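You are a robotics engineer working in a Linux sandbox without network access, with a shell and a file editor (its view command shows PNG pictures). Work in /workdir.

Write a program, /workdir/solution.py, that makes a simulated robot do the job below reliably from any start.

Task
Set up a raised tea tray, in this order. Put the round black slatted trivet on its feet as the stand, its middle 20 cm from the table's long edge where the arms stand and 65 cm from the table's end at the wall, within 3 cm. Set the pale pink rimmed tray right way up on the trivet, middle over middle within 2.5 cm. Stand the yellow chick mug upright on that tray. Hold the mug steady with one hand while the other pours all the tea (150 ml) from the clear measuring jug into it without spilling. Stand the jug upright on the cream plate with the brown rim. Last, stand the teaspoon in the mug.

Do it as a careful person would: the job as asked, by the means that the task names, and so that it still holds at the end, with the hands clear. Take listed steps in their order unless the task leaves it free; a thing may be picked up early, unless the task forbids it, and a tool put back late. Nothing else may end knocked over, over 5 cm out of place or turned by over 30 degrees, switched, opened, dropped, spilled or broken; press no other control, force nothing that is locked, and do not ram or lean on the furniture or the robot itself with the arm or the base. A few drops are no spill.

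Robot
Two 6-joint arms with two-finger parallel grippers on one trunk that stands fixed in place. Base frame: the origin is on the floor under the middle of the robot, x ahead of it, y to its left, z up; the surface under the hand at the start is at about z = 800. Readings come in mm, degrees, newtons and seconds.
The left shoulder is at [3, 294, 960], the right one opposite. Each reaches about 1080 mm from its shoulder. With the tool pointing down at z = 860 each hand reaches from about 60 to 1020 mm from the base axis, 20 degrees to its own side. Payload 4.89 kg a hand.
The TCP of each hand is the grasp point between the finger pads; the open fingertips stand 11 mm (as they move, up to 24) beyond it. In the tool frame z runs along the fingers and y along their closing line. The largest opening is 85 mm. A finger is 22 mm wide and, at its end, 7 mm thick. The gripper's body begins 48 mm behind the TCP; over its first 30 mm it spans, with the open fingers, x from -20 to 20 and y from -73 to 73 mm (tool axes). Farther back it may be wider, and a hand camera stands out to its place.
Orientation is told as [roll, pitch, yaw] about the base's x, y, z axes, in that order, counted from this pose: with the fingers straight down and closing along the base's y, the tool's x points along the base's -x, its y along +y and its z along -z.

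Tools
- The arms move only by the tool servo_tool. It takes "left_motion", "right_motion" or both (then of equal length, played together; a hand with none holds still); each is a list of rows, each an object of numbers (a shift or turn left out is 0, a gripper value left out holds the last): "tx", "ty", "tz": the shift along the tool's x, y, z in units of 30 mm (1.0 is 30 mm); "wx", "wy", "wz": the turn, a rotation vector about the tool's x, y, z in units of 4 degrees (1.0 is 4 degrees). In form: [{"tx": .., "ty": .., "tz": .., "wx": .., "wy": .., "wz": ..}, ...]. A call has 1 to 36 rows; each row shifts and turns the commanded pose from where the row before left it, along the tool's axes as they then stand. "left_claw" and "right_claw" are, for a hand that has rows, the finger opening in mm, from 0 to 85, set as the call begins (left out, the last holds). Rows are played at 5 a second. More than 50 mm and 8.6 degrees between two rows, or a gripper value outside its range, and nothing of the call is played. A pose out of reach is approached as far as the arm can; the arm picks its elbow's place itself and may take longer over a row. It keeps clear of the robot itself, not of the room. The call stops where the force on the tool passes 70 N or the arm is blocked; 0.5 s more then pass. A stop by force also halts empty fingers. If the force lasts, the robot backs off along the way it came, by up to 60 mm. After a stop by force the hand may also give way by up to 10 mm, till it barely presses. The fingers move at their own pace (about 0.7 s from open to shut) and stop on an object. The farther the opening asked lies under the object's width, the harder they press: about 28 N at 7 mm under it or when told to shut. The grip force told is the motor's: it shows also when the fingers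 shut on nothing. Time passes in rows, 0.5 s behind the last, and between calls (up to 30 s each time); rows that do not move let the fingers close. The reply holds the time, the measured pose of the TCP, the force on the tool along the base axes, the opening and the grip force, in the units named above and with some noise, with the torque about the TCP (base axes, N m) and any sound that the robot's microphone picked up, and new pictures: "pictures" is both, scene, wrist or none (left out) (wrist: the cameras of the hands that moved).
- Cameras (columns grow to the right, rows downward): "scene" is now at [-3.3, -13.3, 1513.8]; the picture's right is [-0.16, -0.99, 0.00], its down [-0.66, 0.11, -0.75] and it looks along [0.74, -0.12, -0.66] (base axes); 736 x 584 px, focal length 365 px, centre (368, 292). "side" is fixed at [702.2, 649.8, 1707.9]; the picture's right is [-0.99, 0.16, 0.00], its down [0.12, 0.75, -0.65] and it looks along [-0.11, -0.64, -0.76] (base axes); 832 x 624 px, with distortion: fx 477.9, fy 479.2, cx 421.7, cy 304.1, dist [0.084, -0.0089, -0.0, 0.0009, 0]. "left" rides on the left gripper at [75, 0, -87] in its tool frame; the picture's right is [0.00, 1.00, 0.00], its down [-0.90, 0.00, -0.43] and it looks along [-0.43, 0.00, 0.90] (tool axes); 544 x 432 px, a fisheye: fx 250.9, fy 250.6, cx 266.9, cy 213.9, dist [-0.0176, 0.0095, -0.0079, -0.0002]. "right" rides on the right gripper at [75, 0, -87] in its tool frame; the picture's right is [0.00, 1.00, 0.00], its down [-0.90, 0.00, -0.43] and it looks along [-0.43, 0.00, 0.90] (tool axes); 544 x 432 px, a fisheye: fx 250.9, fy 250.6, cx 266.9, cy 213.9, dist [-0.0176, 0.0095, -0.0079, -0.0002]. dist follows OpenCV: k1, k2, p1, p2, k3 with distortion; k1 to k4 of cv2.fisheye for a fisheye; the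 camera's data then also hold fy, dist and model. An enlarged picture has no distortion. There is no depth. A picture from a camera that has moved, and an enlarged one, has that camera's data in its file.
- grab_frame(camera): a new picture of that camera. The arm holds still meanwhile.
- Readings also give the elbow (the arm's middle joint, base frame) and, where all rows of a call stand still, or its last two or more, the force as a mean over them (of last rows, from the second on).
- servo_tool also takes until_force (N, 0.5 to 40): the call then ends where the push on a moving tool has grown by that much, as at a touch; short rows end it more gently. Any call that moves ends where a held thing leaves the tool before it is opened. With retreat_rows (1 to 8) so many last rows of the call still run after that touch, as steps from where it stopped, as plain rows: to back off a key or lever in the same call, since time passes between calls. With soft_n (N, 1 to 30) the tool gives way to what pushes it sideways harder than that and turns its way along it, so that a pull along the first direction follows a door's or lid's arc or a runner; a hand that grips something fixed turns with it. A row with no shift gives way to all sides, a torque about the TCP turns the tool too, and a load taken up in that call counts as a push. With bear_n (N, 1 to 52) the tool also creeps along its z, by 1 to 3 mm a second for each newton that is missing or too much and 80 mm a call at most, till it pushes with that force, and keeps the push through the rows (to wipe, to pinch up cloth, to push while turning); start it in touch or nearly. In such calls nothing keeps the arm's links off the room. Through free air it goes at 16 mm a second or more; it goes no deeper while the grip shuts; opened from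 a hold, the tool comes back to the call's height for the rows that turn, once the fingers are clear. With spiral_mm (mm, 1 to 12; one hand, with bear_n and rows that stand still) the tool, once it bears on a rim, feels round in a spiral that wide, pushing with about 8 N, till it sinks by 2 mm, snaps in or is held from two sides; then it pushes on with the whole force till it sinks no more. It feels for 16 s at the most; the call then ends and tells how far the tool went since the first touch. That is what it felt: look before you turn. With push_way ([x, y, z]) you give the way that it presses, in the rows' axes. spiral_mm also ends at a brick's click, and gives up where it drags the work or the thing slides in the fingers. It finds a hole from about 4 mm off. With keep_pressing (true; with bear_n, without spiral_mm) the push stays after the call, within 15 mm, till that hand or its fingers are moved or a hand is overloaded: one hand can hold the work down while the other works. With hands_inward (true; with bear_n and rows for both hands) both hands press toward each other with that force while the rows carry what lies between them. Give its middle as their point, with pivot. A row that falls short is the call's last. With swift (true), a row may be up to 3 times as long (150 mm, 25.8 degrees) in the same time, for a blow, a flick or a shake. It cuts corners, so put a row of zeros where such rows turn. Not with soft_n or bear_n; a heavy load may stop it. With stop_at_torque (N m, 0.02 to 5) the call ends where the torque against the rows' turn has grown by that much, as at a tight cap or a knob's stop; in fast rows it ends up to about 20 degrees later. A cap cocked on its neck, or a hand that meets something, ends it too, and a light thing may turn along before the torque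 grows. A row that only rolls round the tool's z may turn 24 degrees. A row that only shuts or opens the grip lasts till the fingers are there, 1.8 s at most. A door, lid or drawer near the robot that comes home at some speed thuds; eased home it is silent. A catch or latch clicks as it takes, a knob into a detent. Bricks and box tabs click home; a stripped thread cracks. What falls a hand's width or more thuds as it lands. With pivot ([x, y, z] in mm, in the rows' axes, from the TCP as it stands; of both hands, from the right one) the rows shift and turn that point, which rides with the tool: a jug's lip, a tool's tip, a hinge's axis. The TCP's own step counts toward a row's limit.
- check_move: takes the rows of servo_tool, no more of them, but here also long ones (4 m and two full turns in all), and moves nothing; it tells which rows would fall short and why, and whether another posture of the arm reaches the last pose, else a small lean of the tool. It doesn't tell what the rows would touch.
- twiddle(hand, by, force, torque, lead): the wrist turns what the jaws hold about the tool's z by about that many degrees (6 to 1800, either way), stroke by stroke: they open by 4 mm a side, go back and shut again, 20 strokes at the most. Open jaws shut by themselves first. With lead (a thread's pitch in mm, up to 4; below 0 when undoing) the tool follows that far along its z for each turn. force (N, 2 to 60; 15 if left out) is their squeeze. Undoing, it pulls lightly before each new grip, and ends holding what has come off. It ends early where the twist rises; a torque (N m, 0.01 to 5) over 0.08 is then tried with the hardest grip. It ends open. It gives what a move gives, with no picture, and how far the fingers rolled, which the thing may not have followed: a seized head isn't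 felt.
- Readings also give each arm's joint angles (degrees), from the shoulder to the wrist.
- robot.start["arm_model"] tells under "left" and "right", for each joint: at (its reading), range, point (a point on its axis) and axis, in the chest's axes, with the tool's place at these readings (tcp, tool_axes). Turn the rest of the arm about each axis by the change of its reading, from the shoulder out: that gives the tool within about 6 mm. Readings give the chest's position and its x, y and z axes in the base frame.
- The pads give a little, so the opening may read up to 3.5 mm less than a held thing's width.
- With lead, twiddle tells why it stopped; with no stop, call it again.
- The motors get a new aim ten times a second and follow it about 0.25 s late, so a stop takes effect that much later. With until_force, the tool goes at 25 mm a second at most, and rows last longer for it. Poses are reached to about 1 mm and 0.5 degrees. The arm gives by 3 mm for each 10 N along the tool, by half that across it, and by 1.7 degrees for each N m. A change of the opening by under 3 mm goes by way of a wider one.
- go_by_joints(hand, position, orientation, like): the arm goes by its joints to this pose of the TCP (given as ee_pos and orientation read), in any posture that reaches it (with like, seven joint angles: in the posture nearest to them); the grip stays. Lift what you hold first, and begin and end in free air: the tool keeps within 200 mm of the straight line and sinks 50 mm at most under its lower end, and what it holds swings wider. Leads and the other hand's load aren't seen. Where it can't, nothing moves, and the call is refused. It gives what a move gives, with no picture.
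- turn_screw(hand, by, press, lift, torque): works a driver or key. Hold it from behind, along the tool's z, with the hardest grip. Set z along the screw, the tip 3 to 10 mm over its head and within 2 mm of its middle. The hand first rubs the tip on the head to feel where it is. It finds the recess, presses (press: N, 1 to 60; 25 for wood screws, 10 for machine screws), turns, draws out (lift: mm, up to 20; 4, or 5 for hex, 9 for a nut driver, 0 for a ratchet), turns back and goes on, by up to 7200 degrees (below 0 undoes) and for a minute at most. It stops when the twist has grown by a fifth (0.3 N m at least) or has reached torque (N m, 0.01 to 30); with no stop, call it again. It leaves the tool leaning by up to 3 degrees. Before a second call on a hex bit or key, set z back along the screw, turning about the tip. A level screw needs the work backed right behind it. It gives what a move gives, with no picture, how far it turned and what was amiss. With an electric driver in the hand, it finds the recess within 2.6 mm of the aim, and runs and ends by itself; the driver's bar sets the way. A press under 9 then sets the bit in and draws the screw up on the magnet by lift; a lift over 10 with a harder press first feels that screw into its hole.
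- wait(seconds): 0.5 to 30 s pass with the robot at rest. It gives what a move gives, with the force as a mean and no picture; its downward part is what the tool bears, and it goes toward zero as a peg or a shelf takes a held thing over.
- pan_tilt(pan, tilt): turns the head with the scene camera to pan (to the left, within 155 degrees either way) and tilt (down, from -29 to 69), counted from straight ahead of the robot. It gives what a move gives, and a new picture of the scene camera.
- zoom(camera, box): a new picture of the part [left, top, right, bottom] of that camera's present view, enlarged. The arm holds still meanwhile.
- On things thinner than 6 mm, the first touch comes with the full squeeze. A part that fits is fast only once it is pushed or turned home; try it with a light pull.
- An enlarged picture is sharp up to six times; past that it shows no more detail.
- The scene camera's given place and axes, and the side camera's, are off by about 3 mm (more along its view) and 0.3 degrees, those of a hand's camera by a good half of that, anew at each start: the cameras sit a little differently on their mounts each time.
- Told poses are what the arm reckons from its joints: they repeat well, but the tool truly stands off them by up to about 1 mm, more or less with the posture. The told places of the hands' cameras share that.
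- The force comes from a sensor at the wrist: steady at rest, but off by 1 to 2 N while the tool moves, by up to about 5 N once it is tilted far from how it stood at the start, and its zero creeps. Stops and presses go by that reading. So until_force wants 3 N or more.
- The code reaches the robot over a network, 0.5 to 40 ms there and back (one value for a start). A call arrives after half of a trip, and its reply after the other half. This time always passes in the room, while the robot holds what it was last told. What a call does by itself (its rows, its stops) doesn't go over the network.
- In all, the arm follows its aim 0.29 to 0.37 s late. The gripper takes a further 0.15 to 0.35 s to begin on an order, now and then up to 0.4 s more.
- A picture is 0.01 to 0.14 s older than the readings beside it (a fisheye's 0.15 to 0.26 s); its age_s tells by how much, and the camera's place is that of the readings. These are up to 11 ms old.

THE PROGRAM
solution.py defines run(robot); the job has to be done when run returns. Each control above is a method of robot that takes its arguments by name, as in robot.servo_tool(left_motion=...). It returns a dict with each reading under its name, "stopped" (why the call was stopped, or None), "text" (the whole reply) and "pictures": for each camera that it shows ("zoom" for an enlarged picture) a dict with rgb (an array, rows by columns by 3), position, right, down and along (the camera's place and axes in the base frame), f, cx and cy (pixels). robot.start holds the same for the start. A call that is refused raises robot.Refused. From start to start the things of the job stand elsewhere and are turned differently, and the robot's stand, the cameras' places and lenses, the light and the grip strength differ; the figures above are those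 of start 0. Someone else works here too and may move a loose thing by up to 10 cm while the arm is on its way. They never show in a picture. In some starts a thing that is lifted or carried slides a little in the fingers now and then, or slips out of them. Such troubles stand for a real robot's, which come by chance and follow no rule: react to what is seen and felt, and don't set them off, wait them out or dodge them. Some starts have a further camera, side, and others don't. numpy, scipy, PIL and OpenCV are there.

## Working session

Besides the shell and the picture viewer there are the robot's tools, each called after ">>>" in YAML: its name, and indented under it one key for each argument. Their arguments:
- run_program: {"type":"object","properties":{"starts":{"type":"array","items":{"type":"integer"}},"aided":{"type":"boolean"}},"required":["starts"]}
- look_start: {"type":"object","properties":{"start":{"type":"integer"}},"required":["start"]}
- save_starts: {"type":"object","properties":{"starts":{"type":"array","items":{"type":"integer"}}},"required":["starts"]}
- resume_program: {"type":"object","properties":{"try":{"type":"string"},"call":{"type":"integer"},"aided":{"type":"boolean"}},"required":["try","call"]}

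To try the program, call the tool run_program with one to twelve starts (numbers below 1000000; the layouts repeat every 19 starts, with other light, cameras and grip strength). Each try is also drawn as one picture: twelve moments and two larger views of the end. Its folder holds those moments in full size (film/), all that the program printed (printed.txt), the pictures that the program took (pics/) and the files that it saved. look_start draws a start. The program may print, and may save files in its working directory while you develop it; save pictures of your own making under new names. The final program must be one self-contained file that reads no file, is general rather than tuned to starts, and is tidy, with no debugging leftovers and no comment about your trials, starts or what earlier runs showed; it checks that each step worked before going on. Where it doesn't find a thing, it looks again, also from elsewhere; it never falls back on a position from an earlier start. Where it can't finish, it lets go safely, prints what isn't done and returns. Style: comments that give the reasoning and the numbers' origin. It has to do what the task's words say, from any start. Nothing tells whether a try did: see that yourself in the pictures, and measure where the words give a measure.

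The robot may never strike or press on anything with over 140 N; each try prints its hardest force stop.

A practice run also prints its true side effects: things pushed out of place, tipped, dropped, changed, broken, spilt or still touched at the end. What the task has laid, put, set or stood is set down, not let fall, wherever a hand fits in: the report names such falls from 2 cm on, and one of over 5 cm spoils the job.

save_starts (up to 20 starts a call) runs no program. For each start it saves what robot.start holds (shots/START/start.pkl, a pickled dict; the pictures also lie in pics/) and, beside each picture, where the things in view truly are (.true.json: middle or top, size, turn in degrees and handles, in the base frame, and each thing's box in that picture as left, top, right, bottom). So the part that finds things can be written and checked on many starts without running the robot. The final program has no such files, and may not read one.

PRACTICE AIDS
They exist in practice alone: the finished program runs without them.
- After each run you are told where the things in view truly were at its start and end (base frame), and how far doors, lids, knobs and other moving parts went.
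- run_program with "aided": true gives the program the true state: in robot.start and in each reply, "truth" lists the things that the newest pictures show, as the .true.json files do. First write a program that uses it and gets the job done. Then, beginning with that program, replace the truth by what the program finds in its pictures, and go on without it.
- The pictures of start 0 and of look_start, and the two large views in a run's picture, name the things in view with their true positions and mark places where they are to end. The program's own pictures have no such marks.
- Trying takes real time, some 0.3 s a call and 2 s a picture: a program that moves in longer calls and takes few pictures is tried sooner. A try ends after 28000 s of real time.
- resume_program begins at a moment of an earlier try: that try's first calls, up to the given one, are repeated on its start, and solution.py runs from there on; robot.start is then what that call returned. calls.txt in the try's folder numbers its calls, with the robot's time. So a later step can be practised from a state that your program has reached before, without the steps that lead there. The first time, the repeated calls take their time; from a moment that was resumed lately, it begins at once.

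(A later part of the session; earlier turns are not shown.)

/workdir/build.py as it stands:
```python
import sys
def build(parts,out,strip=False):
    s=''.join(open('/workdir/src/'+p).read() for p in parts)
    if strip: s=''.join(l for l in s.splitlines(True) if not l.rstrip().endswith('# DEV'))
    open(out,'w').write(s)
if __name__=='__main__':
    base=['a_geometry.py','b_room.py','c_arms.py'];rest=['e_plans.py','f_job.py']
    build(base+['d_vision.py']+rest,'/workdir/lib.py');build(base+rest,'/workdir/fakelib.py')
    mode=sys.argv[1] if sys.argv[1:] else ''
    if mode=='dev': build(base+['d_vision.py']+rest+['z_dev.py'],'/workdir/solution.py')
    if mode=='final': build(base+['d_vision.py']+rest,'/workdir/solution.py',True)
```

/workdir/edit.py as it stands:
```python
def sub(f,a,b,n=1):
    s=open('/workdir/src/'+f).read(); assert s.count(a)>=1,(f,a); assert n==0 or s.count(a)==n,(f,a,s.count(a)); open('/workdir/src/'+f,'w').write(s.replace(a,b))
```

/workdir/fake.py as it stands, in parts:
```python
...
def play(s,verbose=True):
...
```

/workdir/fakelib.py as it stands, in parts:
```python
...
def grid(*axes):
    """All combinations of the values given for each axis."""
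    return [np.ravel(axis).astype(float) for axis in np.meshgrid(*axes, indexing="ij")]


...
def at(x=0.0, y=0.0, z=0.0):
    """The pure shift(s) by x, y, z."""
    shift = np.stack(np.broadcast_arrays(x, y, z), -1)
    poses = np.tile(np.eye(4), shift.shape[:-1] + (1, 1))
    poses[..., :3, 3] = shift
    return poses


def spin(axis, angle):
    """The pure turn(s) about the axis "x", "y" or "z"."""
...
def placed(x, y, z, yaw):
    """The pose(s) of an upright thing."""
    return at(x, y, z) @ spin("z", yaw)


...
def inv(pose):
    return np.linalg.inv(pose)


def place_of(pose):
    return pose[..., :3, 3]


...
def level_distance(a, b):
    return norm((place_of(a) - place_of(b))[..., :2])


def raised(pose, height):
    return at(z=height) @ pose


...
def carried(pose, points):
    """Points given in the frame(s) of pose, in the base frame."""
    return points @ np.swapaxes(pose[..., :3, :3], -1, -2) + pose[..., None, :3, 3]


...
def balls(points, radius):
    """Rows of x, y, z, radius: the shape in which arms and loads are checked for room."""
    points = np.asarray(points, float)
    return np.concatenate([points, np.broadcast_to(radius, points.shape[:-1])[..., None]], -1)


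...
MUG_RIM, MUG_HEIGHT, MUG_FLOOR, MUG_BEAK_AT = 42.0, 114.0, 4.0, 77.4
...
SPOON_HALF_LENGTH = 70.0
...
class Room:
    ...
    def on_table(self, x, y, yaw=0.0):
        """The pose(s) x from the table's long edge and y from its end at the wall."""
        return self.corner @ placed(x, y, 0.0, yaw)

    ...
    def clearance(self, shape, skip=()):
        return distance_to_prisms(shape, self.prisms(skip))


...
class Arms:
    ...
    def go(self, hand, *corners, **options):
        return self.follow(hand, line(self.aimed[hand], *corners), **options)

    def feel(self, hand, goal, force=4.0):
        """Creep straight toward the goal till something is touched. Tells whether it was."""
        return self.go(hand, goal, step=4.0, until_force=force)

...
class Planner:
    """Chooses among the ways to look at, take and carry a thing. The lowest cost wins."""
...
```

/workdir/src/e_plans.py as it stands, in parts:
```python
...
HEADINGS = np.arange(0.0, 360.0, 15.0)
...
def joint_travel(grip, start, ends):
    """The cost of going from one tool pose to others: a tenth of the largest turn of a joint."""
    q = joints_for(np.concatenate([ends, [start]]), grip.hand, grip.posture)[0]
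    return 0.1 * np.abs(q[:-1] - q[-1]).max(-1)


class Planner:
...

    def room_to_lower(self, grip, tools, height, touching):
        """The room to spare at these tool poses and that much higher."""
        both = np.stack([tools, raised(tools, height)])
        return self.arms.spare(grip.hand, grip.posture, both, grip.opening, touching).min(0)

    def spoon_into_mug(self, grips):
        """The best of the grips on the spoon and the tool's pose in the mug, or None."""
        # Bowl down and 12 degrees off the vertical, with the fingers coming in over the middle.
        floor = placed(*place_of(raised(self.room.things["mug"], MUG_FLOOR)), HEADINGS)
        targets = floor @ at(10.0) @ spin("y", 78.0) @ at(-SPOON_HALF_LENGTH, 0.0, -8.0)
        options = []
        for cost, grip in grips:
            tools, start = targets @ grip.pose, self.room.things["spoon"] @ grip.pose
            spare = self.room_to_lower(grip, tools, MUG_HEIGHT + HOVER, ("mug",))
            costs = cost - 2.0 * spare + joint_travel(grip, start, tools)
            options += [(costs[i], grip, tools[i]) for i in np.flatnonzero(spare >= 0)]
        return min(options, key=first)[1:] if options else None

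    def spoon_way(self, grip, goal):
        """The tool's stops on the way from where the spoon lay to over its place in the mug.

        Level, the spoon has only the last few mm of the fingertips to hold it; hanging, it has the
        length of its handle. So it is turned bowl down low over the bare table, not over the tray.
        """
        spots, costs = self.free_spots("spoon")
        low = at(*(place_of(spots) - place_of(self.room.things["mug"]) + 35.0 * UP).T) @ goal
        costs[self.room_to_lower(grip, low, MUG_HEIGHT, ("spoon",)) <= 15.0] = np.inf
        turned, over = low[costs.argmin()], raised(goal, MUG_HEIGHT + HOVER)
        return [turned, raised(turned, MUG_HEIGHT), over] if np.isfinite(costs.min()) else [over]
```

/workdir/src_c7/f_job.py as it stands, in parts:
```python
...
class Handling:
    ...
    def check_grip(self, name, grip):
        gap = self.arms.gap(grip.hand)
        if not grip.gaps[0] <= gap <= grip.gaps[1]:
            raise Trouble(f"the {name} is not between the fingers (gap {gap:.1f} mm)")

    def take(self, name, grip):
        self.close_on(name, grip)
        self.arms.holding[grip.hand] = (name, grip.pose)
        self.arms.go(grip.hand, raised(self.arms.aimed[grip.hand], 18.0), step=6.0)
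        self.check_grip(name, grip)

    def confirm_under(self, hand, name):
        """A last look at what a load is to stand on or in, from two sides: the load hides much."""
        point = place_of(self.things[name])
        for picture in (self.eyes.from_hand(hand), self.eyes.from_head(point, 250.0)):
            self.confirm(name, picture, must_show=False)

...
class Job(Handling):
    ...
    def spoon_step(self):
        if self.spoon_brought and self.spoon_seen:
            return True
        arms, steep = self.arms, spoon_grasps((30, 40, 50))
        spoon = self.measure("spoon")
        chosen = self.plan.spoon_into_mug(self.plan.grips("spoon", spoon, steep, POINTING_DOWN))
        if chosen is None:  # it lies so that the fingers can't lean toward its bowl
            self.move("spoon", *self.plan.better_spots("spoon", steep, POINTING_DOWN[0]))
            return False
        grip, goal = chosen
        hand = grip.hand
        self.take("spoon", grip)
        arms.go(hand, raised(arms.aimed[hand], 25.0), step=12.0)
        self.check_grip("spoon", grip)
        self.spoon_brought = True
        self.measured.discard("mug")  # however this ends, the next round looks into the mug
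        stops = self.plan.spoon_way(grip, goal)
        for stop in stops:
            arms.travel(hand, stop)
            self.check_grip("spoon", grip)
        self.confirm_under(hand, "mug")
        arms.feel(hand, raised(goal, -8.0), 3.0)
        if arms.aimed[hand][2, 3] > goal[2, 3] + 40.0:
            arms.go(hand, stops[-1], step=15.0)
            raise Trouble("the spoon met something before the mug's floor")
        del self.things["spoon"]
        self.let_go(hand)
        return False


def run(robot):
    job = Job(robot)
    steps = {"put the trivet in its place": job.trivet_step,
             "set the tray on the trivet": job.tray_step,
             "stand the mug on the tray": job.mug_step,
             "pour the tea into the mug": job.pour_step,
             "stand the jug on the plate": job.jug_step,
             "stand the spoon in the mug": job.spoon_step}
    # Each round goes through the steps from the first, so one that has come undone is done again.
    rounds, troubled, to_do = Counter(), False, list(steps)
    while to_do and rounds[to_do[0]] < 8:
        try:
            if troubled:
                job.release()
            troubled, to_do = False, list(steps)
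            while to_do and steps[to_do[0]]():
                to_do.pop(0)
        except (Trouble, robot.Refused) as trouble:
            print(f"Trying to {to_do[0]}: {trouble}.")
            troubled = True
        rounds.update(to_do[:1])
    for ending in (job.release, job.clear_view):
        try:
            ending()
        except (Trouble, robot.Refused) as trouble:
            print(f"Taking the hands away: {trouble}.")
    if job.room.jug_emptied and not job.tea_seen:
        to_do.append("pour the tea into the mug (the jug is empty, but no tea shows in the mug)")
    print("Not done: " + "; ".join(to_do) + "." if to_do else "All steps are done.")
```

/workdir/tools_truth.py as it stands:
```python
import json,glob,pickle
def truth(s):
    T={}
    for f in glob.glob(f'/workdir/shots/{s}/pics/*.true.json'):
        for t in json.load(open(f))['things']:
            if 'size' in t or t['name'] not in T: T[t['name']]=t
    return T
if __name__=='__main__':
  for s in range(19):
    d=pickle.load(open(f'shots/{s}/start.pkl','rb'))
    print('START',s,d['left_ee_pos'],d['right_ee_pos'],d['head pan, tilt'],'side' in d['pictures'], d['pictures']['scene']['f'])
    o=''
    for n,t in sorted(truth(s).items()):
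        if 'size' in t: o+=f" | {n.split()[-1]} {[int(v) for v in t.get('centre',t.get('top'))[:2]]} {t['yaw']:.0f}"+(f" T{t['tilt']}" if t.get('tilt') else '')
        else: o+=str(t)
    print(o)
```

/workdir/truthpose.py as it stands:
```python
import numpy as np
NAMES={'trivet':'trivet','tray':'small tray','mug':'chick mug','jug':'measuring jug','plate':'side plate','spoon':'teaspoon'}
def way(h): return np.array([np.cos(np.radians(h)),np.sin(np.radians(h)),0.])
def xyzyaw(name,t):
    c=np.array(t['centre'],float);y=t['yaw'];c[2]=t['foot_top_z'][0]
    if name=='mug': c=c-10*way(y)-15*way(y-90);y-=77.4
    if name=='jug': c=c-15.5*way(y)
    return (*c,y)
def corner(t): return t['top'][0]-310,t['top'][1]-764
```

```bash
cd /workdir; cat src/d_vision.py; cat src/z_dev.py src/z_fault.py
```

```text
# ------------------------------------------------------------------------------------ seeing

# A tint is a set of weights on the logarithms of red, green and blue. Only its difference between
# neighbouring spots is used, so a camera's gain and colour cast drop out. The scales make the
# step at a thing's edge several units, and that of grain or a soft shadow less than one.
DARK = np.array([-1.0, -1.0, -1.0]) * 2.5
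RED = np.array([1.0, -1.0, 0.0]) * 25.0
YELLOW = np.array([0.5, 0.5, -1.0]) * 8.0
GREEN = np.array([0.0, 1.0, 0.0])
UNSEEN = 0.15  # the score of a stretch of outline that doesn't show; a bare table scores 0

# A thing is known by the outlines of its convex parts: the points that span a part, the tint that
# it has more of than what is behind it, how far in from its edge it has that, and the part's say.
Part = namedtuple("Part", "points tint depth weight clear", defaults=[False])
# Its looks: the parts, and how many of the first of them are round; the tint, place and radius of
# the blob that it is first sought as; the first steps of a fit in mm and degrees (0 if it is all
# round); the score from which a fit is believed, about midway between a true and a chance one; and
# by how many mm its outline may be off, as a picture's scale may be 2 or 3 % out.
Looks = namedtuple("Looks", "parts round tint blob radius step turn enough play")


def lathe(*profile):
    """The points of a round body from its (radius, height) profile."""
    return np.concatenate([ring(radius, z, 48) for radius, z in profile])


def slab(half_length, half_width, corner, z):
    """The points of a level rectangle with rounded corners."""
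    points = carried(spin("z", 5.0), ring(corner, z, 36))
    return points + np.sign(points) * [half_length - corner, half_width - corner, 0.0]


def bar(half_width, *corners):
    """The points of a shape in the x, z plane that reaches so far to either side of it."""
    return np.array([(x, y, z) for x, z in corners for y in (-half_width, half_width)], float)


MUG_PARTS = [  # body, handle, beak
    Part(lathe((38, 0), (51, 14), (53.5, 28), (50.5, 48), (MUG_RIM, MUG_HEIGHT)), YELLOW, 20, 3),
    Part(bar(8, (48, 27), (66, 29), (81, 45), (85, 68), (80, 90), (68, 98), (46, 96)),
         0.7 * DARK + 0.2 * RED, 3, 2),
    Part(carried(spin("z", MUG_BEAK_AT),
                 np.vstack([bar(11, (54, 38), (54, 57)), bar(5, (71, 46), (71, 54))])),
         0.3 * RED, 5, 0.7)]
JUG_PARTS = [  # body, the spout's tip, the handle's top and its leg
    Part(np.vstack([lathe((51.5, 0), (59, JUG_HEIGHT)), bar(1, (-72, JUG_HEIGHT))]),
         1.5 * DARK, 20, 3, True),
    Part(np.vstack([bar(15, (-61, JUG_HEIGHT)), bar(2, (-JUG_LIP, JUG_HEIGHT))]),
         3.0 * DARK, 3, 1.5, True),
    Part(bar(10.8, (60, 128), (60, 138), (92, 138), (98, 130)), 2.5 * DARK, 1, 1, True),
    Part(bar(10.5, (92, 32), (101, 32), (92, 125), (101, 125)), 2.5 * DARK, 1, 1, True)]
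TEA_IN_JUG = Part(lathe((48.5, 3), (48.5, 22)), 0.4 * RED, 20, 2)
SPOON_PARTS = [  # bowl, handle
    Part(carried(at(46.5) @ spin("y", -7.0), lathe((14.5, 8), (9, 0)) * [1.6, 1, 1]), DARK, 3, 3),
    Part(np.vstack([bar(4.5, (-68, 5), (-45, 8)), bar(1.5, (20, 8))]), DARK, 2, 2)]
TRIVET_RING = Part(lathe((89, 9), (TRIVET_RADIUS, 16)), 0.3 * DARK, 4, 1)
TRAY_SHELL = Part(np.vstack([slab(144.5, 102, 24, TRAY_HEIGHT), slab(139, 96, 18, 0)]), RED, 20, 1)
PLATE_RIM = Part(lathe((PLATE_RADIUS + 1.0, 16)), RED + YELLOW, 2.5, 1)  # the brown band's edge
LOOKS = {
    "trivet": Looks([TRIVET_RING], 1, DARK, (0, 0, 14), 90, 5, 0, 0.4, 3.0),
    "tray": Looks([TRAY_SHELL], 0, RED, (0, 0, 10), 120, 10, 6, 0.5, 3.5),
    "mug": Looks(MUG_PARTS, 1, YELLOW, (0, 0, 80), 70, 6, 10, 0.36, 1.5),
    "jug": Looks([TEA_IN_JUG] + JUG_PARTS, 2, RED, (0, 0, 15), 70, 5, 10, 0.28, 1.5),
    "empty jug": Looks(JUG_PARTS, 1, DARK, (0, 0, 60), 70, 5, 10, 0.28, 1.5),
    "plate": Looks([PLATE_RIM], 1, YELLOW, (0, 0, 10), 100, 4, 0, 0.5, 3.0),
    "spoon": Looks(SPOON_PARTS, 0, DARK, (46.5, 0, 5), 18, 3, 3, 0.38, 1.5),
}
# A hand at the jug sees its spout edge on and little of the tea, but the handle's leg shows well.
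CLOSE_LOOKS = {**LOOKS, "jug": LOOKS["jug"]._replace(parts=[
    TEA_IN_JUG._replace(weight=1), JUG_PARTS[0], JUG_PARTS[2], JUG_PARTS[3]._replace(weight=3)])}


def capped(step):
    """Steps of a tint brought into -1 to 1, so that a few stark edges don't outweigh the rest."""
    return step / (1.0 + np.abs(step))


def outline(points, eye, count=48):
    """Spots along the outline of a convex body as the eye sees it, and the outward way at each."""
    rays = unit(points - eye)
    sight = unit(rays.mean(0))
    flat = rays @ np.linalg.svd(sight[None])[2][1:].T / (rays @ sight)[:, None]
    starts = cv2.convexHull(np.float32(1e3 * flat), returnPoints=False).ravel()
    ends = np.roll(starts, -1)
    reached = np.r_[0.0, np.cumsum(norm(rays[ends] - rays[starts]) + 1e-9)]
    index = np.interp((np.arange(count) + 0.5) / count * reached[-1], reached, range(len(reached)))
    leg = index.astype(int)
    along = (points[ends] - points[starts])[leg]
    spots = points[starts][leg] + (index - leg)[:, None] * along
    outward = unit(np.cross(along, spots - eye))
    return spots, outward * np.sign((outward * (spots - points.mean(0))).sum())


def plane_grid(pose, xs, ys):
    """The points at these x (rows) and y (columns) in the x, y plane of a pose."""
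    return carried(pose, np.stack(np.broadcast_arrays(xs[:, None], ys, 0.0), -1))


class Picture:
    """One camera's picture, without what the robot's own arms (given as balls) hide."""

    def __init__(self, camera, arms):
        self.camera, self.eye = camera, np.asarray(camera["position"], float)
        self.axes = np.array([camera["right"], camera["down"], camera["along"]], float)
        self.fisheye = camera.get("model") == "fisheye"
        # The 12 grey levels added keep the grain on black things from counting as contrast.
        self.logs = np.log(np.float32(camera["rgb"]) + 12.0)
        # A clear thing darkens the table behind it, but tells nothing in front of what is black.
        light = self.logs.mean(-1)
        self.white = np.percentile(light, 80)
        self.black = cv2.dilate(np.uint8(light < self.white - 1.0), np.ones((7, 7), np.uint8)) > 0
        rows, columns = light.shape
        off = np.dstack(np.meshgrid(np.arange(2, columns, 4) - camera["cx"],
                                    np.arange(2, rows, 4) - camera["cy"])) / camera["f"]
        angle = norm(off) if self.fisheye else np.arctan(norm(off))
        rays = np.dstack([np.sin(angle)[..., None] * unit(off), np.cos(angle)]) @ self.axes
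        toward = arms[:, :3] - self.eye
        sizes = (arms[:, 3] + 2.0) / norm(toward)
        apart = sizes < 0.85  # all but the balls that stand for the camera's own housing
        hidden = (rays @ unit(toward[apart]).T > np.sqrt(1.0 - sizes[apart] ** 2)).any(-1)
        if self.fisheye:  # the lens's black surround, and the palm along the bottom
            hidden |= (angle > 1.05) | (off[..., 1] > 0.53)
        hidden = cv2.resize(np.uint8(hidden), (columns, rows), interpolation=cv2.INTER_NEAREST)
        self.hidden = hidden > 0

    def pixels(self, points):
        camera = self.camera
        x, y, z = np.moveaxis(np.float32(points - self.eye) @ np.float32(self.axes.T), -1, 0)
        if self.fisheye:
            off = np.hypot(x, y) + 1e-6
            angle = np.minimum(np.arctan2(off, z), 1.3)
            scale = angle * np.polyval(np.float32([*camera["dist"][::-1], 1.0]), angle ** 2) / off
        else:
            scale = 1.0 / np.maximum(z, 1.0)
        return (np.float32(camera["cx"] + camera["f"] * scale * x),
                np.float32(camera["cy"] + camera.get("fy", camera["f"]) * scale * y))

    def pixel_size(self, point):
        """How many mm a pixel covers at that point."""
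        return norm(point - self.eye) / self.camera["f"]

    def sample(self, points, tint, blur, clear=False):
        """The tint at these points of the room, blurred by so many mm; NaN where it is hidden."""
        sigma = np.clip(blur / self.pixel_size(points.reshape(-1, 3).mean(0)), 0.5, 12.0)
        image = cv2.GaussianBlur(self.logs @ np.float32(tint), (0, 0), float(sigma))
        image[self.hidden | (clear & self.black)] = np.nan
        u, v = self.pixels(points.reshape(-1, points.shape[-2], 3))
        batch = 30000  # remap takes no more rows at once
        values = [cv2.remap(image, u[i:i + batch], v[i:i + batch], cv2.INTER_LINEAR,
                            borderValue=np.nan) for i in range(0, len(u), batch)]
        return np.concatenate(values).reshape(points.shape[:-1])

    def match(self, parts, poses, shifts, span):
        """How well the parts' outlines fit, from -1 to 1, for each pose with each shift.

        The tint is compared span mm inside and outside each spot of an outline.
        """
        total = 0.0
        for part in parts:
            outlines = [outline(points, self.eye) for points in carried(poses, part.points)]
            spots, outward = np.swapaxes(outlines, 0, 1)
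            pairs = np.stack([spots - min(span, part.depth) * outward, spots + span * outward])
            inside, outside = self.sample(pairs[:, :, None] + shifts[:, None], part.tint,
                                          0.4 * span, part.clear)
            total += part.weight * np.nan_to_num(capped(inside - outside), nan=UNSEEN).mean(-1)
        return total / sum(part.weight for part in parts)

    def fit(self, looks, pose, reach, swing, step=None):
        """The score and the pose of the best fit within reach mm and swing degrees of a pose.

        The thing slides on its underside and turns about its blob. Each round halves the steps.
        """
        step, blob = step or looks.step, at(*looks.blob)
        turn = looks.turn * step / looks.step
        finest = max(1.5 * self.pixel_size(place_of(pose @ blob)), looks.play)
        while step > 0.3:
            offsets = step * np.arange(-(reach // step), reach // step + 1)
            angles = turn * np.arange(-(swing // turn), swing // turn + 1) if turn else np.zeros(1)
            shifts = np.column_stack(grid(offsets, offsets)) @ pose[:3, :2].T
            poses = pose @ blob @ spin("z", angles) @ inv(blob)
            scores = self.match(looks.parts, poses, shifts, max(step, finest))
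            i, j = np.unravel_index(scores.argmax(), scores.shape)
            pose = at(*shifts[j]) @ poses[i]
            reach, swing, step, turn = 1.1 * step, 1.1 * turn, step / 2.0, turn / 2.0
        return scores.max(), pose

    def seek(self, looks, pose):
        """The best fit about a roughly known place, turned any way. Round parts need no turning."""
        if not looks.round:
            return self.fit(looks, pose, 0.6 * looks.radius, 180.0)
        body = looks._replace(parts=looks.parts[:looks.round], turn=0)
        return self.fit(looks, self.fit(body, pose, looks.radius, 0.0)[1], looks.step, 180.0)

    def blobs(self, looks, spots):
        """The places of the blobs of a thing's tint on a grid of spots, the most marked first."""
        pitch = norm(spots[0, 1] - spots[0, 0])
        plan = np.ma.masked_invalid(self.sample(spots, looks.tint, pitch / 2, looks.parts[0].clear))
        seen = np.float32(~np.ma.getmaskarray(plan))
        plan = np.float32(capped(0.5 * (plan - np.ma.median(plan))).filled(0.0))
        core, around = (cv2.GaussianBlur(plan, (0, 0), sigma)
                        / (cv2.GaussianBlur(seen, (0, 0), sigma) + 1e-6)
                        for sigma in looks.radius / pitch * np.array([0.5, 1.0]))
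        marked = (core - around) * seen
        peaks = (marked > 0) & (marked == cv2.dilate(marked, np.ones((7, 7), np.uint8)))
        return spots[peaks][np.argsort(-marked[peaks])]

    def table_corner(self, guess, reach):
        """The table's near corner at the wall within reach mm of a guess, or None.

        The long edge is a sharp step from the white top to something darker. Things may overhang
        and break it, but only at the wall does it end for good.
        """
        def steps(frame, across, along):
            dark = self.sample(plane_grid(frame, across, along), DARK, 1.0)
            white = dark[4:] < DARK.sum() * (self.white - 0.35)  # at most a third darker
            return capped(0.5 * (dark[:-4] - dark[4:])) * white

        across, edges = np.arange(-reach, reach, 2.0), []
        for frame in guess @ spin("z", np.arange(-5.0, 5.1, 0.25)):
            scores = np.nan_to_num(steps(frame, across, np.arange(0.0, 1000.0, 8.0))).mean(1)
            scores = uniform_filter1d(scores, 3)
            edges.append((scores.max(), frame @ at(across[scores.argmax() + 2])))
        edge, frame = max(edges, key=first)
        along = np.arange(-reach, reach, 2.0)
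        profile = steps(frame, np.arange(-8.0, 9.0, 4.0), along)[0]
        ahead = np.convolve(np.nan_to_num(profile), np.ones(15) / 15.0, "valid")  # over 30 mm
        start = np.argmax(ahead > 0.42)  # the edge gives about 0.7, a shadow on the wall 0.25
        self.dbg = edge, ahead[:max(start - 20, 1)].max(), ahead[start + 12]  # DEV
        if edge < 0.12 or start < 20 or np.isnan(profile[start - 20:start + 15]).any():
            return None
        # The crease at the wall is shaded, so the step sets in 4 mm from it.
        return frame @ at(y=along[start + np.argmax(profile[start:] > 0.3)] - 4.0)


class Eyes:
    """Takes pictures and finds the things of the job in them."""

    def __init__(self, robot, arms, room):
        self.robot, self.arms, self.room = robot, arms, room

    def picture(self, reply, camera):
        return Picture(reply["pictures"][camera], np.vstack([self.arms.shape(h) for h in HANDS]))

    def from_hand(self, hand):
        return self.picture(self.robot.grab_frame(camera=hand), hand)

    def from_head(self, point, radius=None):
        """Turn the head to the point, and enlarge what is within the radius if one is given."""
        toward = point - self.robot.start["pictures"]["scene"]["position"]
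        tilt = np.degrees(np.arctan2(-toward[2], norm(toward[:2])))
        reply = self.robot.pan_tilt(pan=float(heading_of(toward)), tilt=float(min(tilt, 68.0)))
        wide = self.picture(reply, "scene")
        if radius is None:
            return wide
        size = np.array(wide.hidden.shape[::-1])
        half = radius / wide.pixel_size(point) * size / size[0]
        box = np.clip(np.array(wide.pixels(point)) + [-half, half], 0, size).astype(int)
        return self.picture(self.robot.zoom(camera="scene", box=box.ravel().tolist()), "zoom")

    def looks(self, name, known_looks):
        return known_looks["empty jug" if name == "jug" and self.room.jug_emptied else name]

    def plausible(self, name, picture, point):
        """Tell whether a point is on the table, and neither in nor behind another thing."""
        sight = balls(point + np.outer(np.arange(0, 200, 15), unit(picture.eye - point)), 16.0)
        skip = (name, "table", self.room.support(name, point)[0])
        return self.room.over_table(point[None])[0] and self.room.clearance(sight, skip) > 0

    def candidates(self, name, looks, picture, point, reach):
        """Fits (score, pose) where a thing was, and at the likeliest places round the point."""
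        offsets = np.arange(-reach, reach, 5.0)
        level = raised(self.room.support(name, point)[1], looks.blob[2])
        blobs = picture.blobs(looks, plane_grid(level, offsets, offsets))
        blobs = islice((blob for blob in blobs if self.plausible(name, picture, blob)), 4)
        fits = [picture.seek(looks, self.room.support(name, blob)[1] @ at(-looks.blob[0]))
                for blob in blobs]
        fits = [(score, pose) for score, pose in fits
                if self.plausible(name, picture, place_of(pose @ at(*looks.blob)))]
        if name in self.room.things:
            fits.append(picture.seek(looks, self.room.things[name]))
        return fits

    def locate(self, name, picture, point, reach):
        """The score and pose of a thing within reach mm of the point; None if it doesn't show."""
        looks = self.looks(name, LOOKS)
        fits = self.candidates(name, looks, picture, point, reach)
        if not fits:
            return None
        pose = self.room.at_rest(name, max(fits, key=first)[1])
        score, pose = picture.fit(looks, pose, 3.0 * looks.step, 2.0 * looks.turn)
        if name == "jug":  # its handle is so faint that only the finest steps are sure to find it
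            score, pose = picture.fit(looks, pose, 1.5, 180.0, step=1.25)
        return (score, pose) if score >= looks.enough else None

    def recheck(self, name, picture):
        """Tell whether a thing shows where it was measured, and its pose if it shows elsewhere.

        This is for pictures from close by, which show little of it and measure it less well.
        """
        looks, known = self.looks(name, CLOSE_LOOKS), self.room.things[name]
        # A camera's given line of sight may be a degree out: 18 mm from as far off as the head.
        slack = max(4.0, 0.018 * norm(place_of(known) - picture.eye))
        score, _ = picture.fit(looks, known, slack, 2.0 * looks.turn / looks.step, step=2.0)
        fits = self.candidates(name, looks, picture, place_of(known), 160.0)
        rival, pose = max((fit for fit in fits if level_distance(fit[1], known) > slack + 8.0),
                          key=first, default=(0.0, None))
        self.dbg = score, rival  # DEV
        return (score > max(rival - 0.04, UNSEEN + 0.04),
                pose if rival > max(score + 0.04, looks.enough) else None)

    def look_into_mug(self, picture):
        """Tell from a picture from above whether there is tea in the mug, and a spoon in the tea.

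        Tea is far redder than the mug's rim and has hardly any green; the spoon mirrors the mug.
        """
        mug, offsets = self.room.things["mug"], np.arange(-30.0, 31.0)
        rim = carried(mug, ring(MUG_RIM - 3.0, MUG_HEIGHT, 60))
        # The spots of the mouth through which the camera sees the tea, 85 mm further down.
        mouth = plane_grid(raised(mug, MUG_HEIGHT), offsets, offsets).reshape(-1, 3)
        surface = mouth + (mouth - picture.eye) * 85.0 / (picture.eye[2] - mouth[0, 2])
        off_axis = norm((np.stack([mouth, surface]) - place_of(mug))[..., :2])
        mouth = mouth[(off_axis[0] < 30.0) & (off_axis[1] < 38.0)]
        red, green = (picture.sample(mouth[None], tint, 0.7)
                      - np.nanmedian(picture.sample(rim[None], tint, 0.7)) for tint in (RED, GREEN))
        tea = np.nanmedian(red - 5.0 * green) > 11.0  # tea gives 15 or more, the bare floor 7
        self.dbg = np.nanmedian(red - 5.0 * green), np.mean(green > 0.7 * np.nanmedian(green))  # DEV
        return tea, tea and np.mean(green > 0.7 * np.nanmedian(green)) > 0.04  # a spoon covers 0.1


# ---- development logging (not part of the final program)
import pickle as _pickle, time as _time, sys as _sys
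_sys.path.insert(0, '/workdir')
import truthpose as _tp
_run = run
_CENTRE = dict(tray=[0, 0, 10], mug=[16.8, 6.5, 57], jug=[15.5, 0, 72], spoon=[0, 0, 7])


class _Spy:
    def __init__(s, robot):
        s._r = robot; s.start = robot.start; s.Refused = robot.Refused; s.n = 0; s.last = robot.start
        s.log = open('log.txt', 'w'); s.truth = {}; s.T = {}; s.ref = {}

    def __getattr__(s, name):
        f = getattr(s._r, name)

        def call(**k):
            r = f(**k); s.n += 1
            fr = _sys._getframe(1); where = []; thing = None; job = None
            while fr and fr.f_code.co_name != 'run':
                if fr.f_code.co_name not in ('play', 'follow', '<genexpr>', '<listcomp>', 'go'): where.append(fr.f_code.co_name)
                if thing is None and isinstance(fr.f_locals.get('name'), str): thing = fr.f_locals['name']
                fr = fr.f_back
            job = fr.f_locals.get('job')
            where = '>'.join(where[::-1]).replace('_step', '')
            if 'clock' in r: s.last = r
            txt = f"{s.n:3d} {s.last['clock']:6.1f} {where}"
            for h in HANDS:
                if h + '_motion' in k or k.get('hand') == h:
                    txt += f" {h[0]} n{len(k.get(h + '_motion', []))} {r[h + '_ee_pos']} {r[h + '_orientation']} F{r[h + '_force']} M{r[h + '_torque']} gap {r[h + '_finger_gap']} {r[h + '_gripper_force']}"
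            if r.get('stopped'): txt += ' STOP ' + r['stopped'].replace('the force on the tool changed by as much as was asked', 'touch').split('; the comm')[0]
            txt += ''.join(' | ' + l for l in r['text'].split('\n') if 'sound' in l.lower() or 'left the' in l)
            for t in r.get('truth', []):
                if 'foot_top_z' in t and t['name'] in _tp.NAMES.values():
                    v = (t['centre'], t['yaw'], t['tilt'], t['foot_top_z'])
                    if r.get('pictures'): s.T[t['name']] = t
                    if s.truth.get(t['name']) != v:
                        s.truth[t['name']] = v; txt += f"\n        {t['name']} {v}"
            for h in HANDS:
                held = job.arms.holding[h]
                if not held: s.ref[h] = None
                elif h + '_motion' in k:
                    t = {t['name']: t for t in r.get('truth', [])}.get(_tp.NAMES[held[0]])
                    if t:
                        T = at(*r[h + '_ee_pos']); T[:3, :3] = Rotation.from_euler('xyz', r[h + '_orientation'], degrees=True).as_matrix() @ TOOL_DOWN
                        P = T @ inv(held[1]); c = carried(inv(P), np.array([t['centre']], float))[0] - _CENTRE[held[0]]
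                        txt += f"\n      @@ {held[0]} off {np.round(c).tolist()} tilt {t['tilt']} (supposed {np.degrees(np.arccos(min(P[2, 2], 1))):.0f}) gap {r[h + '_finger_gap']} low {t['foot_top_z'][0]}"
            print(txt, file=s.log, flush=True)
            for cam, c in (r.get('pictures') or {}).items():
                d = dict(c); d['rgb'] = cv2.imencode('.png', c['rgb'][:, :, ::-1])[1]
                state = dict(things=dict(job.things), corner=job.room.corner, holding=dict(job.arms.holding), emptied=job.room.jug_emptied)
                _pickle.dump(dict(cam=cam, pic=d, truth=r.get('truth'), note=(thing, where.split('>')[-2:][0]), where=where, args=k if name != 'servo_tool' else None, state=state,
                                  readings={a: b for a, b in s.last.items() if a not in ('pictures', 'text', 'truth')}), open(f'p{s.n:03d}_{cam}.pkl', 'wb'))
            return r
        return call


def _err(spy, name, pose):
    t = spy.T.get(_tp.NAMES[name])
    txt = f"at {np.round(place_of(pose), 1).tolist()} yaw {yaw_of(pose):.1f}"
    if t is None: return txt
    T = placed(*_tp.xyzyaw(name, t))
    return txt + f" err {level_distance(pose, T):.1f} mm {wrapped(yaw_of(pose) - yaw_of(T)):.1f} deg"


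def run(robot):
    spy = _Spy(robot)
    locate, recheck, corner = Eyes.locate, Eyes.recheck, Picture.table_corner
    say = lambda *a: print('      ##', *a, file=spy.log, flush=True)

    def _locate(s, name, *a):
        r = locate(s, name, *a); say('locate', name, r and f"{r[0]:.2f} {_err(spy, name, r[1])}"); return r

    def _recheck(s, name, *a):
        r = recheck(s, name, *a); say('recheck', name, np.round(s.dbg, 2), r[0], r[1] is not None and _err(spy, name, r[1]), 'known', _err(spy, name, s.room.things[name])); return r

    def _corner(s, *a):
        r = corner(s, *a); say('corner', r is not None and f"{np.round(place_of(r), 1).tolist()} {yaw_of(r):.2f} goal {np.round(place_of(r @ at(200, 650)), 1).tolist()}"); return r
    into = Eyes.look_into_mug

    def _into(s, *a):
        r = into(s, *a); say('into', np.round(s.dbg, 2).tolist()); return r
    Eyes.look_into_mug = _into
    Eyes.locate, Eyes.recheck, Picture.table_corner = _locate, _recheck, _corner
    _run(spy)
    print('calls', spy.n, 'clock', spy.last['clock'], 'cpu', round(_time.process_time(), 1))


# ---- rehearsal of recoveries: let go of a load once, at a given distance from the end of its way
_FAULTS = {508: [("tray", 105), ("mug", 125), ("spoon", 85)], 621: [("tray", 150), ("mug", 190), ("spoon", 110)],
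           530: [("tray", 75), ("jug", 40), ("spoon", 65)], 279: [("tray", 200), ("mug", 60), ("spoon", 30)]}
_follow = Arms.follow
_run2 = run


def run(robot):
    x = [t for t in robot.start["truth"] if t["name"] == "trivet"][0]["centre"][0]
    todo = dict(_FAULTS[min(_FAULTS, key=lambda k: abs(k - x))])

    def follow(s, hand, path, step=40.0, turn=7.0, claw=None, **o):
        held = s.holding[hand]
        if held and held[0] in todo and level_distance(path[0], path[-1]) > todo[held[0]] + 10 and (held[0] != "spoon" or path[-1][2, 3] > 950):
            left = todo.pop(held[0]); things = path @ inv(held[1])
            i = max(1, int(np.argmax(level_distance(things, things[-1]) < left)))
            _follow(s, hand, path[:i + 1], step, turn)
            s.set_fingers(hand, 16.0); s.set_fingers(hand, 0.0)
            raise Trouble(f"[{held[0]} let go at {np.round(place_of(things[i])).tolist()}]")
        return _follow(s, hand, path, step, turn, claw, **o)
    Arms.follow = follow
    _run2(robot)
```

```bash
cd /workdir; cp -r src src_c8a; cat > e1.py <<'EOF'
from edit import sub
s=open('src/e_plans.py').read()
i=s.index('    def room_to_lower(')
s=s[:i]+'''    def spoon_into_mug(self, grips):
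        """The best of the grips on the spoon and the tool's poses over and in the mug, or None.

        The spoon comes hanging just past plumb, where its weight can't draw it off the fingertips.
        It goes in 12 degrees short of plumb, so that the fingers stay clear of the rim.
        """
        tip = placed(*place_of(raised(self.room.things["mug"], MUG_FLOOR)), HEADINGS) @ at(10.0)
        spoons = np.stack([raised(tip, MUG_HEIGHT + 35.0) @ spin("y", 95.0), tip @ spin("y", 78.0)])
        options = []
        for cost, grip in grips:
            tools = spoons @ at(-SPOON_HALF_LENGTH, 0.0, -8.0) @ grip.pose
            spare = self.arms.spare(grip.hand, grip.posture, tools, grip.opening, ("mug",)).min(0)
            travel = joint_travel(grip, self.room.things["spoon"] @ grip.pose, tools[0])
            costs = cost - 2.0 * spare + travel
            options += [(costs[i], grip, *tools[:, i]) for i in np.flatnonzero(spare >= 0)]
        return min(options, key=first)[1:] if options else None

    def spoon_way(self, grip, over):
        """The tool's stops on the way from where the spoon lay to its pose over the mug.

        Level, the spoon has only the last few mm of the fingertips to hold it; hanging, it has the
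        length of its handle. So it is turned bowl down low over the table, and far from the edge
        and from other things: a spoon that falls may bounce 120 mm, and is then taken up again.
        """
        spoon, mug = self.room.things["spoon"], self.room.things["mug"]
        x, y = grid(range(110, 540, 30), range(110, 1130, 30))
        spots = self.room.on_table(x, y)
        bare = self.room.clearance(balls(place_of(spots)[:, None], 0.0), ("spoon", "table"))
        costs = (0.2 * (level_distance(spots, spoon) + level_distance(spots, mug))
                 - np.minimum(np.minimum(x, bare), 180.0))
        stops = at(*(place_of(spots) - place_of(mug)).T) @ raised(over, np.array([[-MUG_HEIGHT], [0]]))
        spare = self.arms.spare(grip.hand, grip.posture, stops, grip.opening, ("spoon",)).min(0)
        costs[spare <= 15.0] = np.inf
        return [*stops[:, costs.argmin()], over] if np.isfinite(costs.min()) else [over]
'''
open('src/e_plans.py','w').write(s)
sub('f_job.py','''        grip, goal = chosen
        hand = grip.hand
        self.take("spoon", grip)''','''        grip, over, goal = chosen
        hand = grip.hand
        self.take("spoon", grip)''')
sub('f_job.py','''        stops = self.plan.spoon_way(grip, goal)
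        for stop in stops:
            arms.travel(hand, stop)
            self.check_grip("spoon", grip)
        self.confirm_under(hand, "mug")
        arms.feel(hand, raised(goal, -8.0), 3.0)
        if arms.aimed[hand][2, 3] > goal[2, 3] + 40.0:
            arms.go(hand, stops[-1], step=15.0)
''','''        for stop in self.plan.spoon_way(grip, over):
            arms.travel(hand, stop)
            self.check_grip("spoon", grip)
        self.confirm_under(hand, "mug")
        arms.go(hand, raised(goal, 60.0), raised(goal, -8.0), step=4.0, until_force=3.0)
        if arms.aimed[hand][2, 3] > goal[2, 3] + 50.0:
            arms.go(hand, over, step=15.0)
''')
sub('f_job.py','rounds[to_do[0]] < 8','rounds[to_do[0]] < 12')
EOF
python e1.py; grep -n "room_to_lower" src/*.py; python build.py dev; bash fk.sh 0 19; cat f1.txt f2.txt | grep robot
```

```text
ok 19 of 19
0 robot 352s calls 118 cpu 9.2 push tray:r14 mug:r20 jug:l20 mug:r50 jug:l74 spoon:r10 spoon:r50
1 robot 373s calls 121 cpu 7.3 push tray:r14 mug:r0 jug:r20 mug:r50 jug:l74 spoon:r19 spoon:r50
2 robot 314s calls 104 cpu 5.8 push tray:r14 mug:r0 jug:l20 mug:r50 jug:l90 spoon:r40
3 robot 336s calls 107 cpu 4.9 push tray:l17 mug:r29 jug:l4 mug:r50 jug:l90 spoon:r29
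4 robot 326s calls 106 cpu 4.9 push tray:l14 mug:r40 jug:l4 mug:r50 jug:l90 spoon:r40
5 robot 297s calls 94 cpu 1.7 push tray:r14 mug:r0 mug:r50 jug:l74 spoon:r40
6 robot 316s calls 107 cpu 5.3 push tray:l17 mug:r40 jug:l4 mug:r50 jug:l74 spoon:l40
7 robot 341s calls 118 cpu 7.8 push tray:r14 mug:r10 jug:r4 mug:r50 jug:l90 spoon:r10 spoon:r29
8 robot 348s calls 118 cpu 5.9 push tray:l14 mug:r30 jug:r10 mug:r50 jug:l74 spoon:r30 spoon:r29
9 robot 290s calls 93 cpu 3.0 push tray:l17 mug:r20 mug:r50 jug:l74 spoon:r40
10 robot 357s calls 118 cpu 11.4 push tray:r14 mug:r10 jug:l20 mug:r50 jug:l74 spoon:r10 spoon:r40
11 robot 351s calls 119 cpu 11.3 push tray:r24 mug:r19 jug:l4 mug:r50 jug:l90 spoon:r10 spoon:r29
12 robot 351s calls 118 cpu 5.2 push tray:r14 mug:r19 jug:l10 mug:r50 jug:l90 spoon:r19 spoon:r50
13 robot 326s calls 106 cpu 5.0 push tray:r14 mug:r10 jug:l4 mug:r50 jug:l90 spoon:r40
14 robot 346s calls 118 cpu 6.5 push tray:r14 mug:r0 jug:r4 mug:r50 jug:l74 spoon:r10 spoon:r29
15 robot 347s calls 118 cpu 6.6 push tray:r14 mug:r29 jug:l4 mug:r50 jug:l90 spoon:r0 spoon:r29
16 robot 360s calls 119 cpu 5.8 push tray:l14 mug:r30 jug:r10 mug:r50 jug:l74 spoon:r19 spoon:r29
17 robot 331s calls 106 cpu 5.2 push tray:r14 mug:r10 jug:l4 mug:r50 jug:l90 spoon:r50
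18 robot 349s calls 117 cpu 6.2 push tray:r14 mug:r0 jug:l30 mug:r50 jug:l90 spoon:r10 spoon:r50
```

```bash
cd /workdir; cat > t47.py <<'EOF'
import sys
from fake import *
orig=L.Planner.spoon_way
def way_(s,grip,over):
    r=orig(s,grip,over)
    c=s.room.corner
    sp=carried(inv(c),place_of(s.room.things['spoon'])[None])[0]
    txt=f"   spoon at {np.round(sp[:2])} "
    if len(r)>1:
        P=r[0]@inv(grip.pose);tipp=carried(P,np.array([[70.,0,8]]))[0];p=carried(inv(c),tipp[None])[0]
        bare=s.room.clearance(balls(np.array([[tipp[0],tipp[1],800.]]),0.),('spoon','table'))
        txt+=f"turn at {np.round(p)} bare {bare:.0f}"
    else: txt+='NO TURN SPOT'
    print(txt,'tool tilt',int(np.degrees(np.arccos(-over[2,2]))),end=' ');return r
L.Planner.spoon_way=way_
for s in range(int(sys.argv[1]),int(sys.argv[2])): play(s)
EOF
(python t47.py 0 10 > f1.txt & python t47.py 10 19 > f2.txt; wait); grep -h spoon f1.txt f2.txt | grep "spoon at" | cut -c1-110
```

```text
   spoon at [410. 560.] turn at [430. 560.  39.] bare 129 tool tilt 45 All steps are done.
   spoon at [350. 320.] turn at [341. 315.  39.] bare 198 tool tilt 45 All steps are done.
   spoon at [277. 436.] turn at [440. 520.  39.] bare 139 tool tilt 54 All steps are done.
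   spoon at [414. 502.] turn at [373. 357.  39.] bare 170 tool tilt 65 All steps are done.
   spoon at [402. 300.] turn at [435. 431.  39.] bare 158 tool tilt 54 All steps are done.
   spoon at [428. 469.] turn at [433. 417.  39.] bare 164 tool tilt 54 All steps are done.
   spoon at [475. 282.] turn at [440. 640.  39.] bare 139 tool tilt 54 All steps are done.
   spoon at [350. 380.] turn at [440. 550.  39.] bare 139 tool tilt 65 All steps are done.
   spoon at [170. 320.] turn at [191. 325.  39.] bare 181 tool tilt 65 All steps are done.
   spoon at [474. 369.] turn at [433. 387.  39.] bare 183 tool tilt 54 All steps are done.
   spoon at [410. 500.] turn at [430. 410.  39.] bare 166 tool tilt 54 All steps are done.
   spoon at [290. 320.] turn at [311. 325.  39.] bare 173 tool tilt 65 All steps are done.
   spoon at [410. 500.] turn at [430. 407.  39.] bare 168 tool tilt 45 All steps are done.
   spoon at [344. 390.] turn at [403. 373.  39.] bare 173 tool tilt 54 All steps are done.
   spoon at [470. 440.] turn at [465. 431.  39.] bare 155 tool tilt 65 All steps are done.
   spoon at [410. 320.] turn at [437. 490.  39.] bare 169 tool tilt 65 All steps are done.
   spoon at [290. 320.] turn at [283. 327.  39.] bare 179 tool tilt 65 All steps are done.
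   spoon at [514. 506.] turn at [431. 415.  39.] bare 164 tool tilt 45 All steps are done.
   spoon at [410. 500.] turn at [430. 407.  39.] bare 168 tool tilt 45 All steps are done.
```

```bash
cd /workdir; cat > e1.py <<'EOF'
from edit import sub
sub('e_plans.py','''        x, y = grid(range(110, 540, 30), range(110, 1130, 30))
        spots = self.room.on_table(x, y)
        bare = self.room.clearance(balls(place_of(spots)[:, None], 0.0), ("spoon", "table"))
        costs = (0.2 * (level_distance(spots, spoon) + level_distance(spots, mug))
                 - np.minimum(np.minimum(x, bare), 180.0))
        stops = at(*(place_of(spots) - place_of(mug)).T) @ raised(over, np.array([[-MUG_HEIGHT], [0]]))
''','''        spots = self.room.on_table(*grid(range(200, 400, 30), range(200, 1130, 30)))
        bare = self.room.clearance(balls(place_of(spots)[:, None], 0.0), ("spoon", "table"))
        length = level_distance(spots, spoon) + level_distance(spots, mug)
        costs = 0.2 * length - np.minimum(bare, 180.0)
        low_and_high = raised(over, np.array([[-MUG_HEIGHT], [0.0]]))
        stops = at(*(place_of(spots) - place_of(mug)).T) @ low_and_high
''')
EOF
python e1.py; python build.py dev;(python t47.py 0 10 > f1.txt & python t47.py 10 19 > f2.txt; wait); grep -h spoon f1.txt f2.txt | grep "spoon at" | cut -c1-110;  (python t47.py 1000 1030 > f1.txt & python t47.py 1030 1060 > f2.txt; wait); cat f1.txt f2.txt | grep -c "All steps"; grep -h -E "NO TURN|Not done" f1.txt f2.txt | cut -c1-110
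```

```text
   spoon at [410. 560.] turn at [370. 350.  39.] bare 175 tool tilt 45 All steps are done.
   spoon at [350. 320.] turn at [341. 315.  39.] bare 198 tool tilt 45 All steps are done.
   spoon at [277. 436.] turn at [380. 430.  39.] bare 115 tool tilt 54 All steps are done.
   spoon at [414. 502.] turn at [373. 357.  39.] bare 170 tool tilt 65 All steps are done.
   spoon at [402. 300.] turn at [375. 431.  39.] bare 111 tool tilt 54 All steps are done.
   spoon at [428. 469.] turn at [373. 357.  39.] bare 170 tool tilt 54 All steps are done.
   spoon at [475. 282.] turn at [380. 580.  39.] bare 80 tool tilt 54 All steps are done.
   spoon at [350. 380.] turn at [380. 460.  39.] bare 97 tool tilt 65 All steps are done.
   spoon at [170. 320.] turn at [191. 325.  39.] bare 181 tool tilt 65 All steps are done.
   spoon at [474. 369.] turn at [373. 357.  39.] bare 170 tool tilt 54 All steps are done.
   spoon at [410. 500.] turn at [370. 350.  39.] bare 175 tool tilt 54 All steps are done.
   spoon at [290. 320.] turn at [311. 325.  39.] bare 173 tool tilt 65 All steps are done.
   spoon at [410. 500.] turn at [370. 347.  39.] bare 177 tool tilt 45 All steps are done.
   spoon at [344. 390.] turn at [373. 373.  39.] bare 156 tool tilt 54 All steps are done.
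   spoon at [470. 440.] turn at [345. 401.  39.] bare 134 tool tilt 65 All steps are done.
   spoon at [410. 320.] turn at [377. 490.  39.] bare 112 tool tilt 65 All steps are done.
   spoon at [290. 320.] turn at [283. 327.  39.] bare 179 tool tilt 65 All steps are done.
   spoon at [514. 506.] turn at [371. 355.  39.] bare 171 tool tilt 45 All steps are done.
   spoon at [410. 500.] turn at [370. 347.  39.] bare 177 tool tilt 45 All steps are done.
60
```

```bash
cd /workdir; cat > e1.py <<'EOF'
from edit import sub
s=open('src/e_plans.py').read()
i=s.index('        spoon, mug = self.room.things["spoon"], self.room.things["mug"]')
s=s[:i]+'''        spots = self.room.on_table(*grid(range(200, 400, 60), range(200, 1130, 60), HEADINGS[::2]))
        hanging = at(*-place_of(self.room.things["mug"])) @ over
        stops = raised(spots, np.array([[20.0 - MUG_HEIGHT], [20.0]])) @ hanging
        bare = self.room.clearance(balls(place_of(spots)[:, None], 0.0), ("spoon", "table"))
        costs = (4.0 * joint_travel(grip, self.arms.aimed[grip.hand], stops[0])
                 + 2.0 * joint_travel(grip, over, stops[1]) - np.minimum(bare, 180.0))
        spare = self.arms.spare(grip.hand, grip.posture, stops, grip.opening, ("spoon",)).min(0)
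        costs[spare <= 15.0] = np.inf
        return [*stops[:, costs.argmin()], over] if np.isfinite(costs.min()) else [over]
'''
open('src/e_plans.py','w').write(s)
EOF
python e1.py; sed -i 's/\[\[20.0 - MUG_HEIGHT\], \[20.0\]\]/[[-MUG_HEIGHT], [0.0]]/' src/e_plans.py; python build.py dev;(python t47.py 0 10 > f1.txt & python t47.py 10 19 > f2.txt; wait); grep -h spoon f1.txt f2.txt | grep "spoon at" | cut -c1-110; grep -h robot f1.txt f2.txt | cut -c1-40
```

```text
   spoon at [410. 560.] turn at [371. 265.  39.] bare 226 tool tilt 45 All steps are done.
   spoon at [350. 320.] turn at [371. 315.  39.] bare 207 tool tilt 45 All steps are done.
   spoon at [277. 436.] turn at [191. 315.  39.] bare 191 tool tilt 54 All steps are done.
   spoon at [414. 502.] turn at [197. 330.  39.] bare 176 tool tilt 65 All steps are done.
   spoon at [402. 300.] turn at [370. 260.  39.] bare 224 tool tilt 54 All steps are done.
   spoon at [428. 469.] turn at [197. 330.  39.] bare 176 tool tilt 54 All steps are done.
   spoon at [475. 282.] turn at [269. 325.  39.] bare 181 tool tilt 54 All steps are done.
   spoon at [350. 380.] turn at [191. 255.  39.] bare 251 tool tilt 65 All steps are done.
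   spoon at [170. 320.] turn at [195. 329.  39.] bare 177 tool tilt 65 All steps are done.
   spoon at [474. 369.] turn at [197. 330.  39.] bare 176 tool tilt 54 All steps are done.
   spoon at [410. 500.] turn at [371. 265.  39.] bare 226 tool tilt 54 All steps are done.
   spoon at [290. 320.] turn at [375. 329.  39.] bare 199 tool tilt 65 All steps are done.
   spoon at [410. 500.] turn at [310. 323.  39.] bare 185 tool tilt 45 All steps are done.
   spoon at [344. 390.] turn at [370. 317.  39.] bare 205 tool tilt 54 All steps are done.
   spoon at [470. 440.] turn at [311. 315.  39.] bare 208 tool tilt 65 All steps are done.
   spoon at [410. 320.] turn at [370. 317.  39.] bare 205 tool tilt 65 All steps are done.
   spoon at [290. 320.] turn at [197. 330.  39.] bare 176 tool tilt 65 All steps are done.
   spoon at [514. 506.] turn at [195. 329.  39.] bare 177 tool tilt 45 All steps are done.
   spoon at [410. 500.] turn at [370. 323.  39.] bare 200 tool tilt 45 All steps are done.
0 robot 353s calls 118 cpu 5.2 push tray
1 robot 374s calls 121 cpu 4.7 push tray
2 robot 316s calls 104 cpu 4.2 push tray
3 robot 336s calls 107 cpu 3.8 push tray
4 robot 326s calls 106 cpu 4.9 push tray
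5 robot 297s calls 94 cpu 1.8 push tray:
6 robot 321s calls 107 cpu 5.8 push tray
7 robot 341s calls 118 cpu 8.9 push tray
8 robot 348s calls 118 cpu 5.9 push tray
9 robot 290s calls 93 cpu 1.9 push tray:
10 robot 358s calls 118 cpu 6.8 push tra
11 robot 351s calls 119 cpu 9.0 push tra
12 robot 350s calls 118 cpu 5.2 push tra
13 robot 327s calls 106 cpu 5.1 push tra
14 robot 346s calls 118 cpu 7.8 push tra
15 robot 347s calls 118 cpu 6.8 push tra
16 robot 359s calls 119 cpu 6.0 push tra
17 robot 330s calls 106 cpu 5.5 push tra
18 robot 349s calls 117 cpu 6.5 push tra
```

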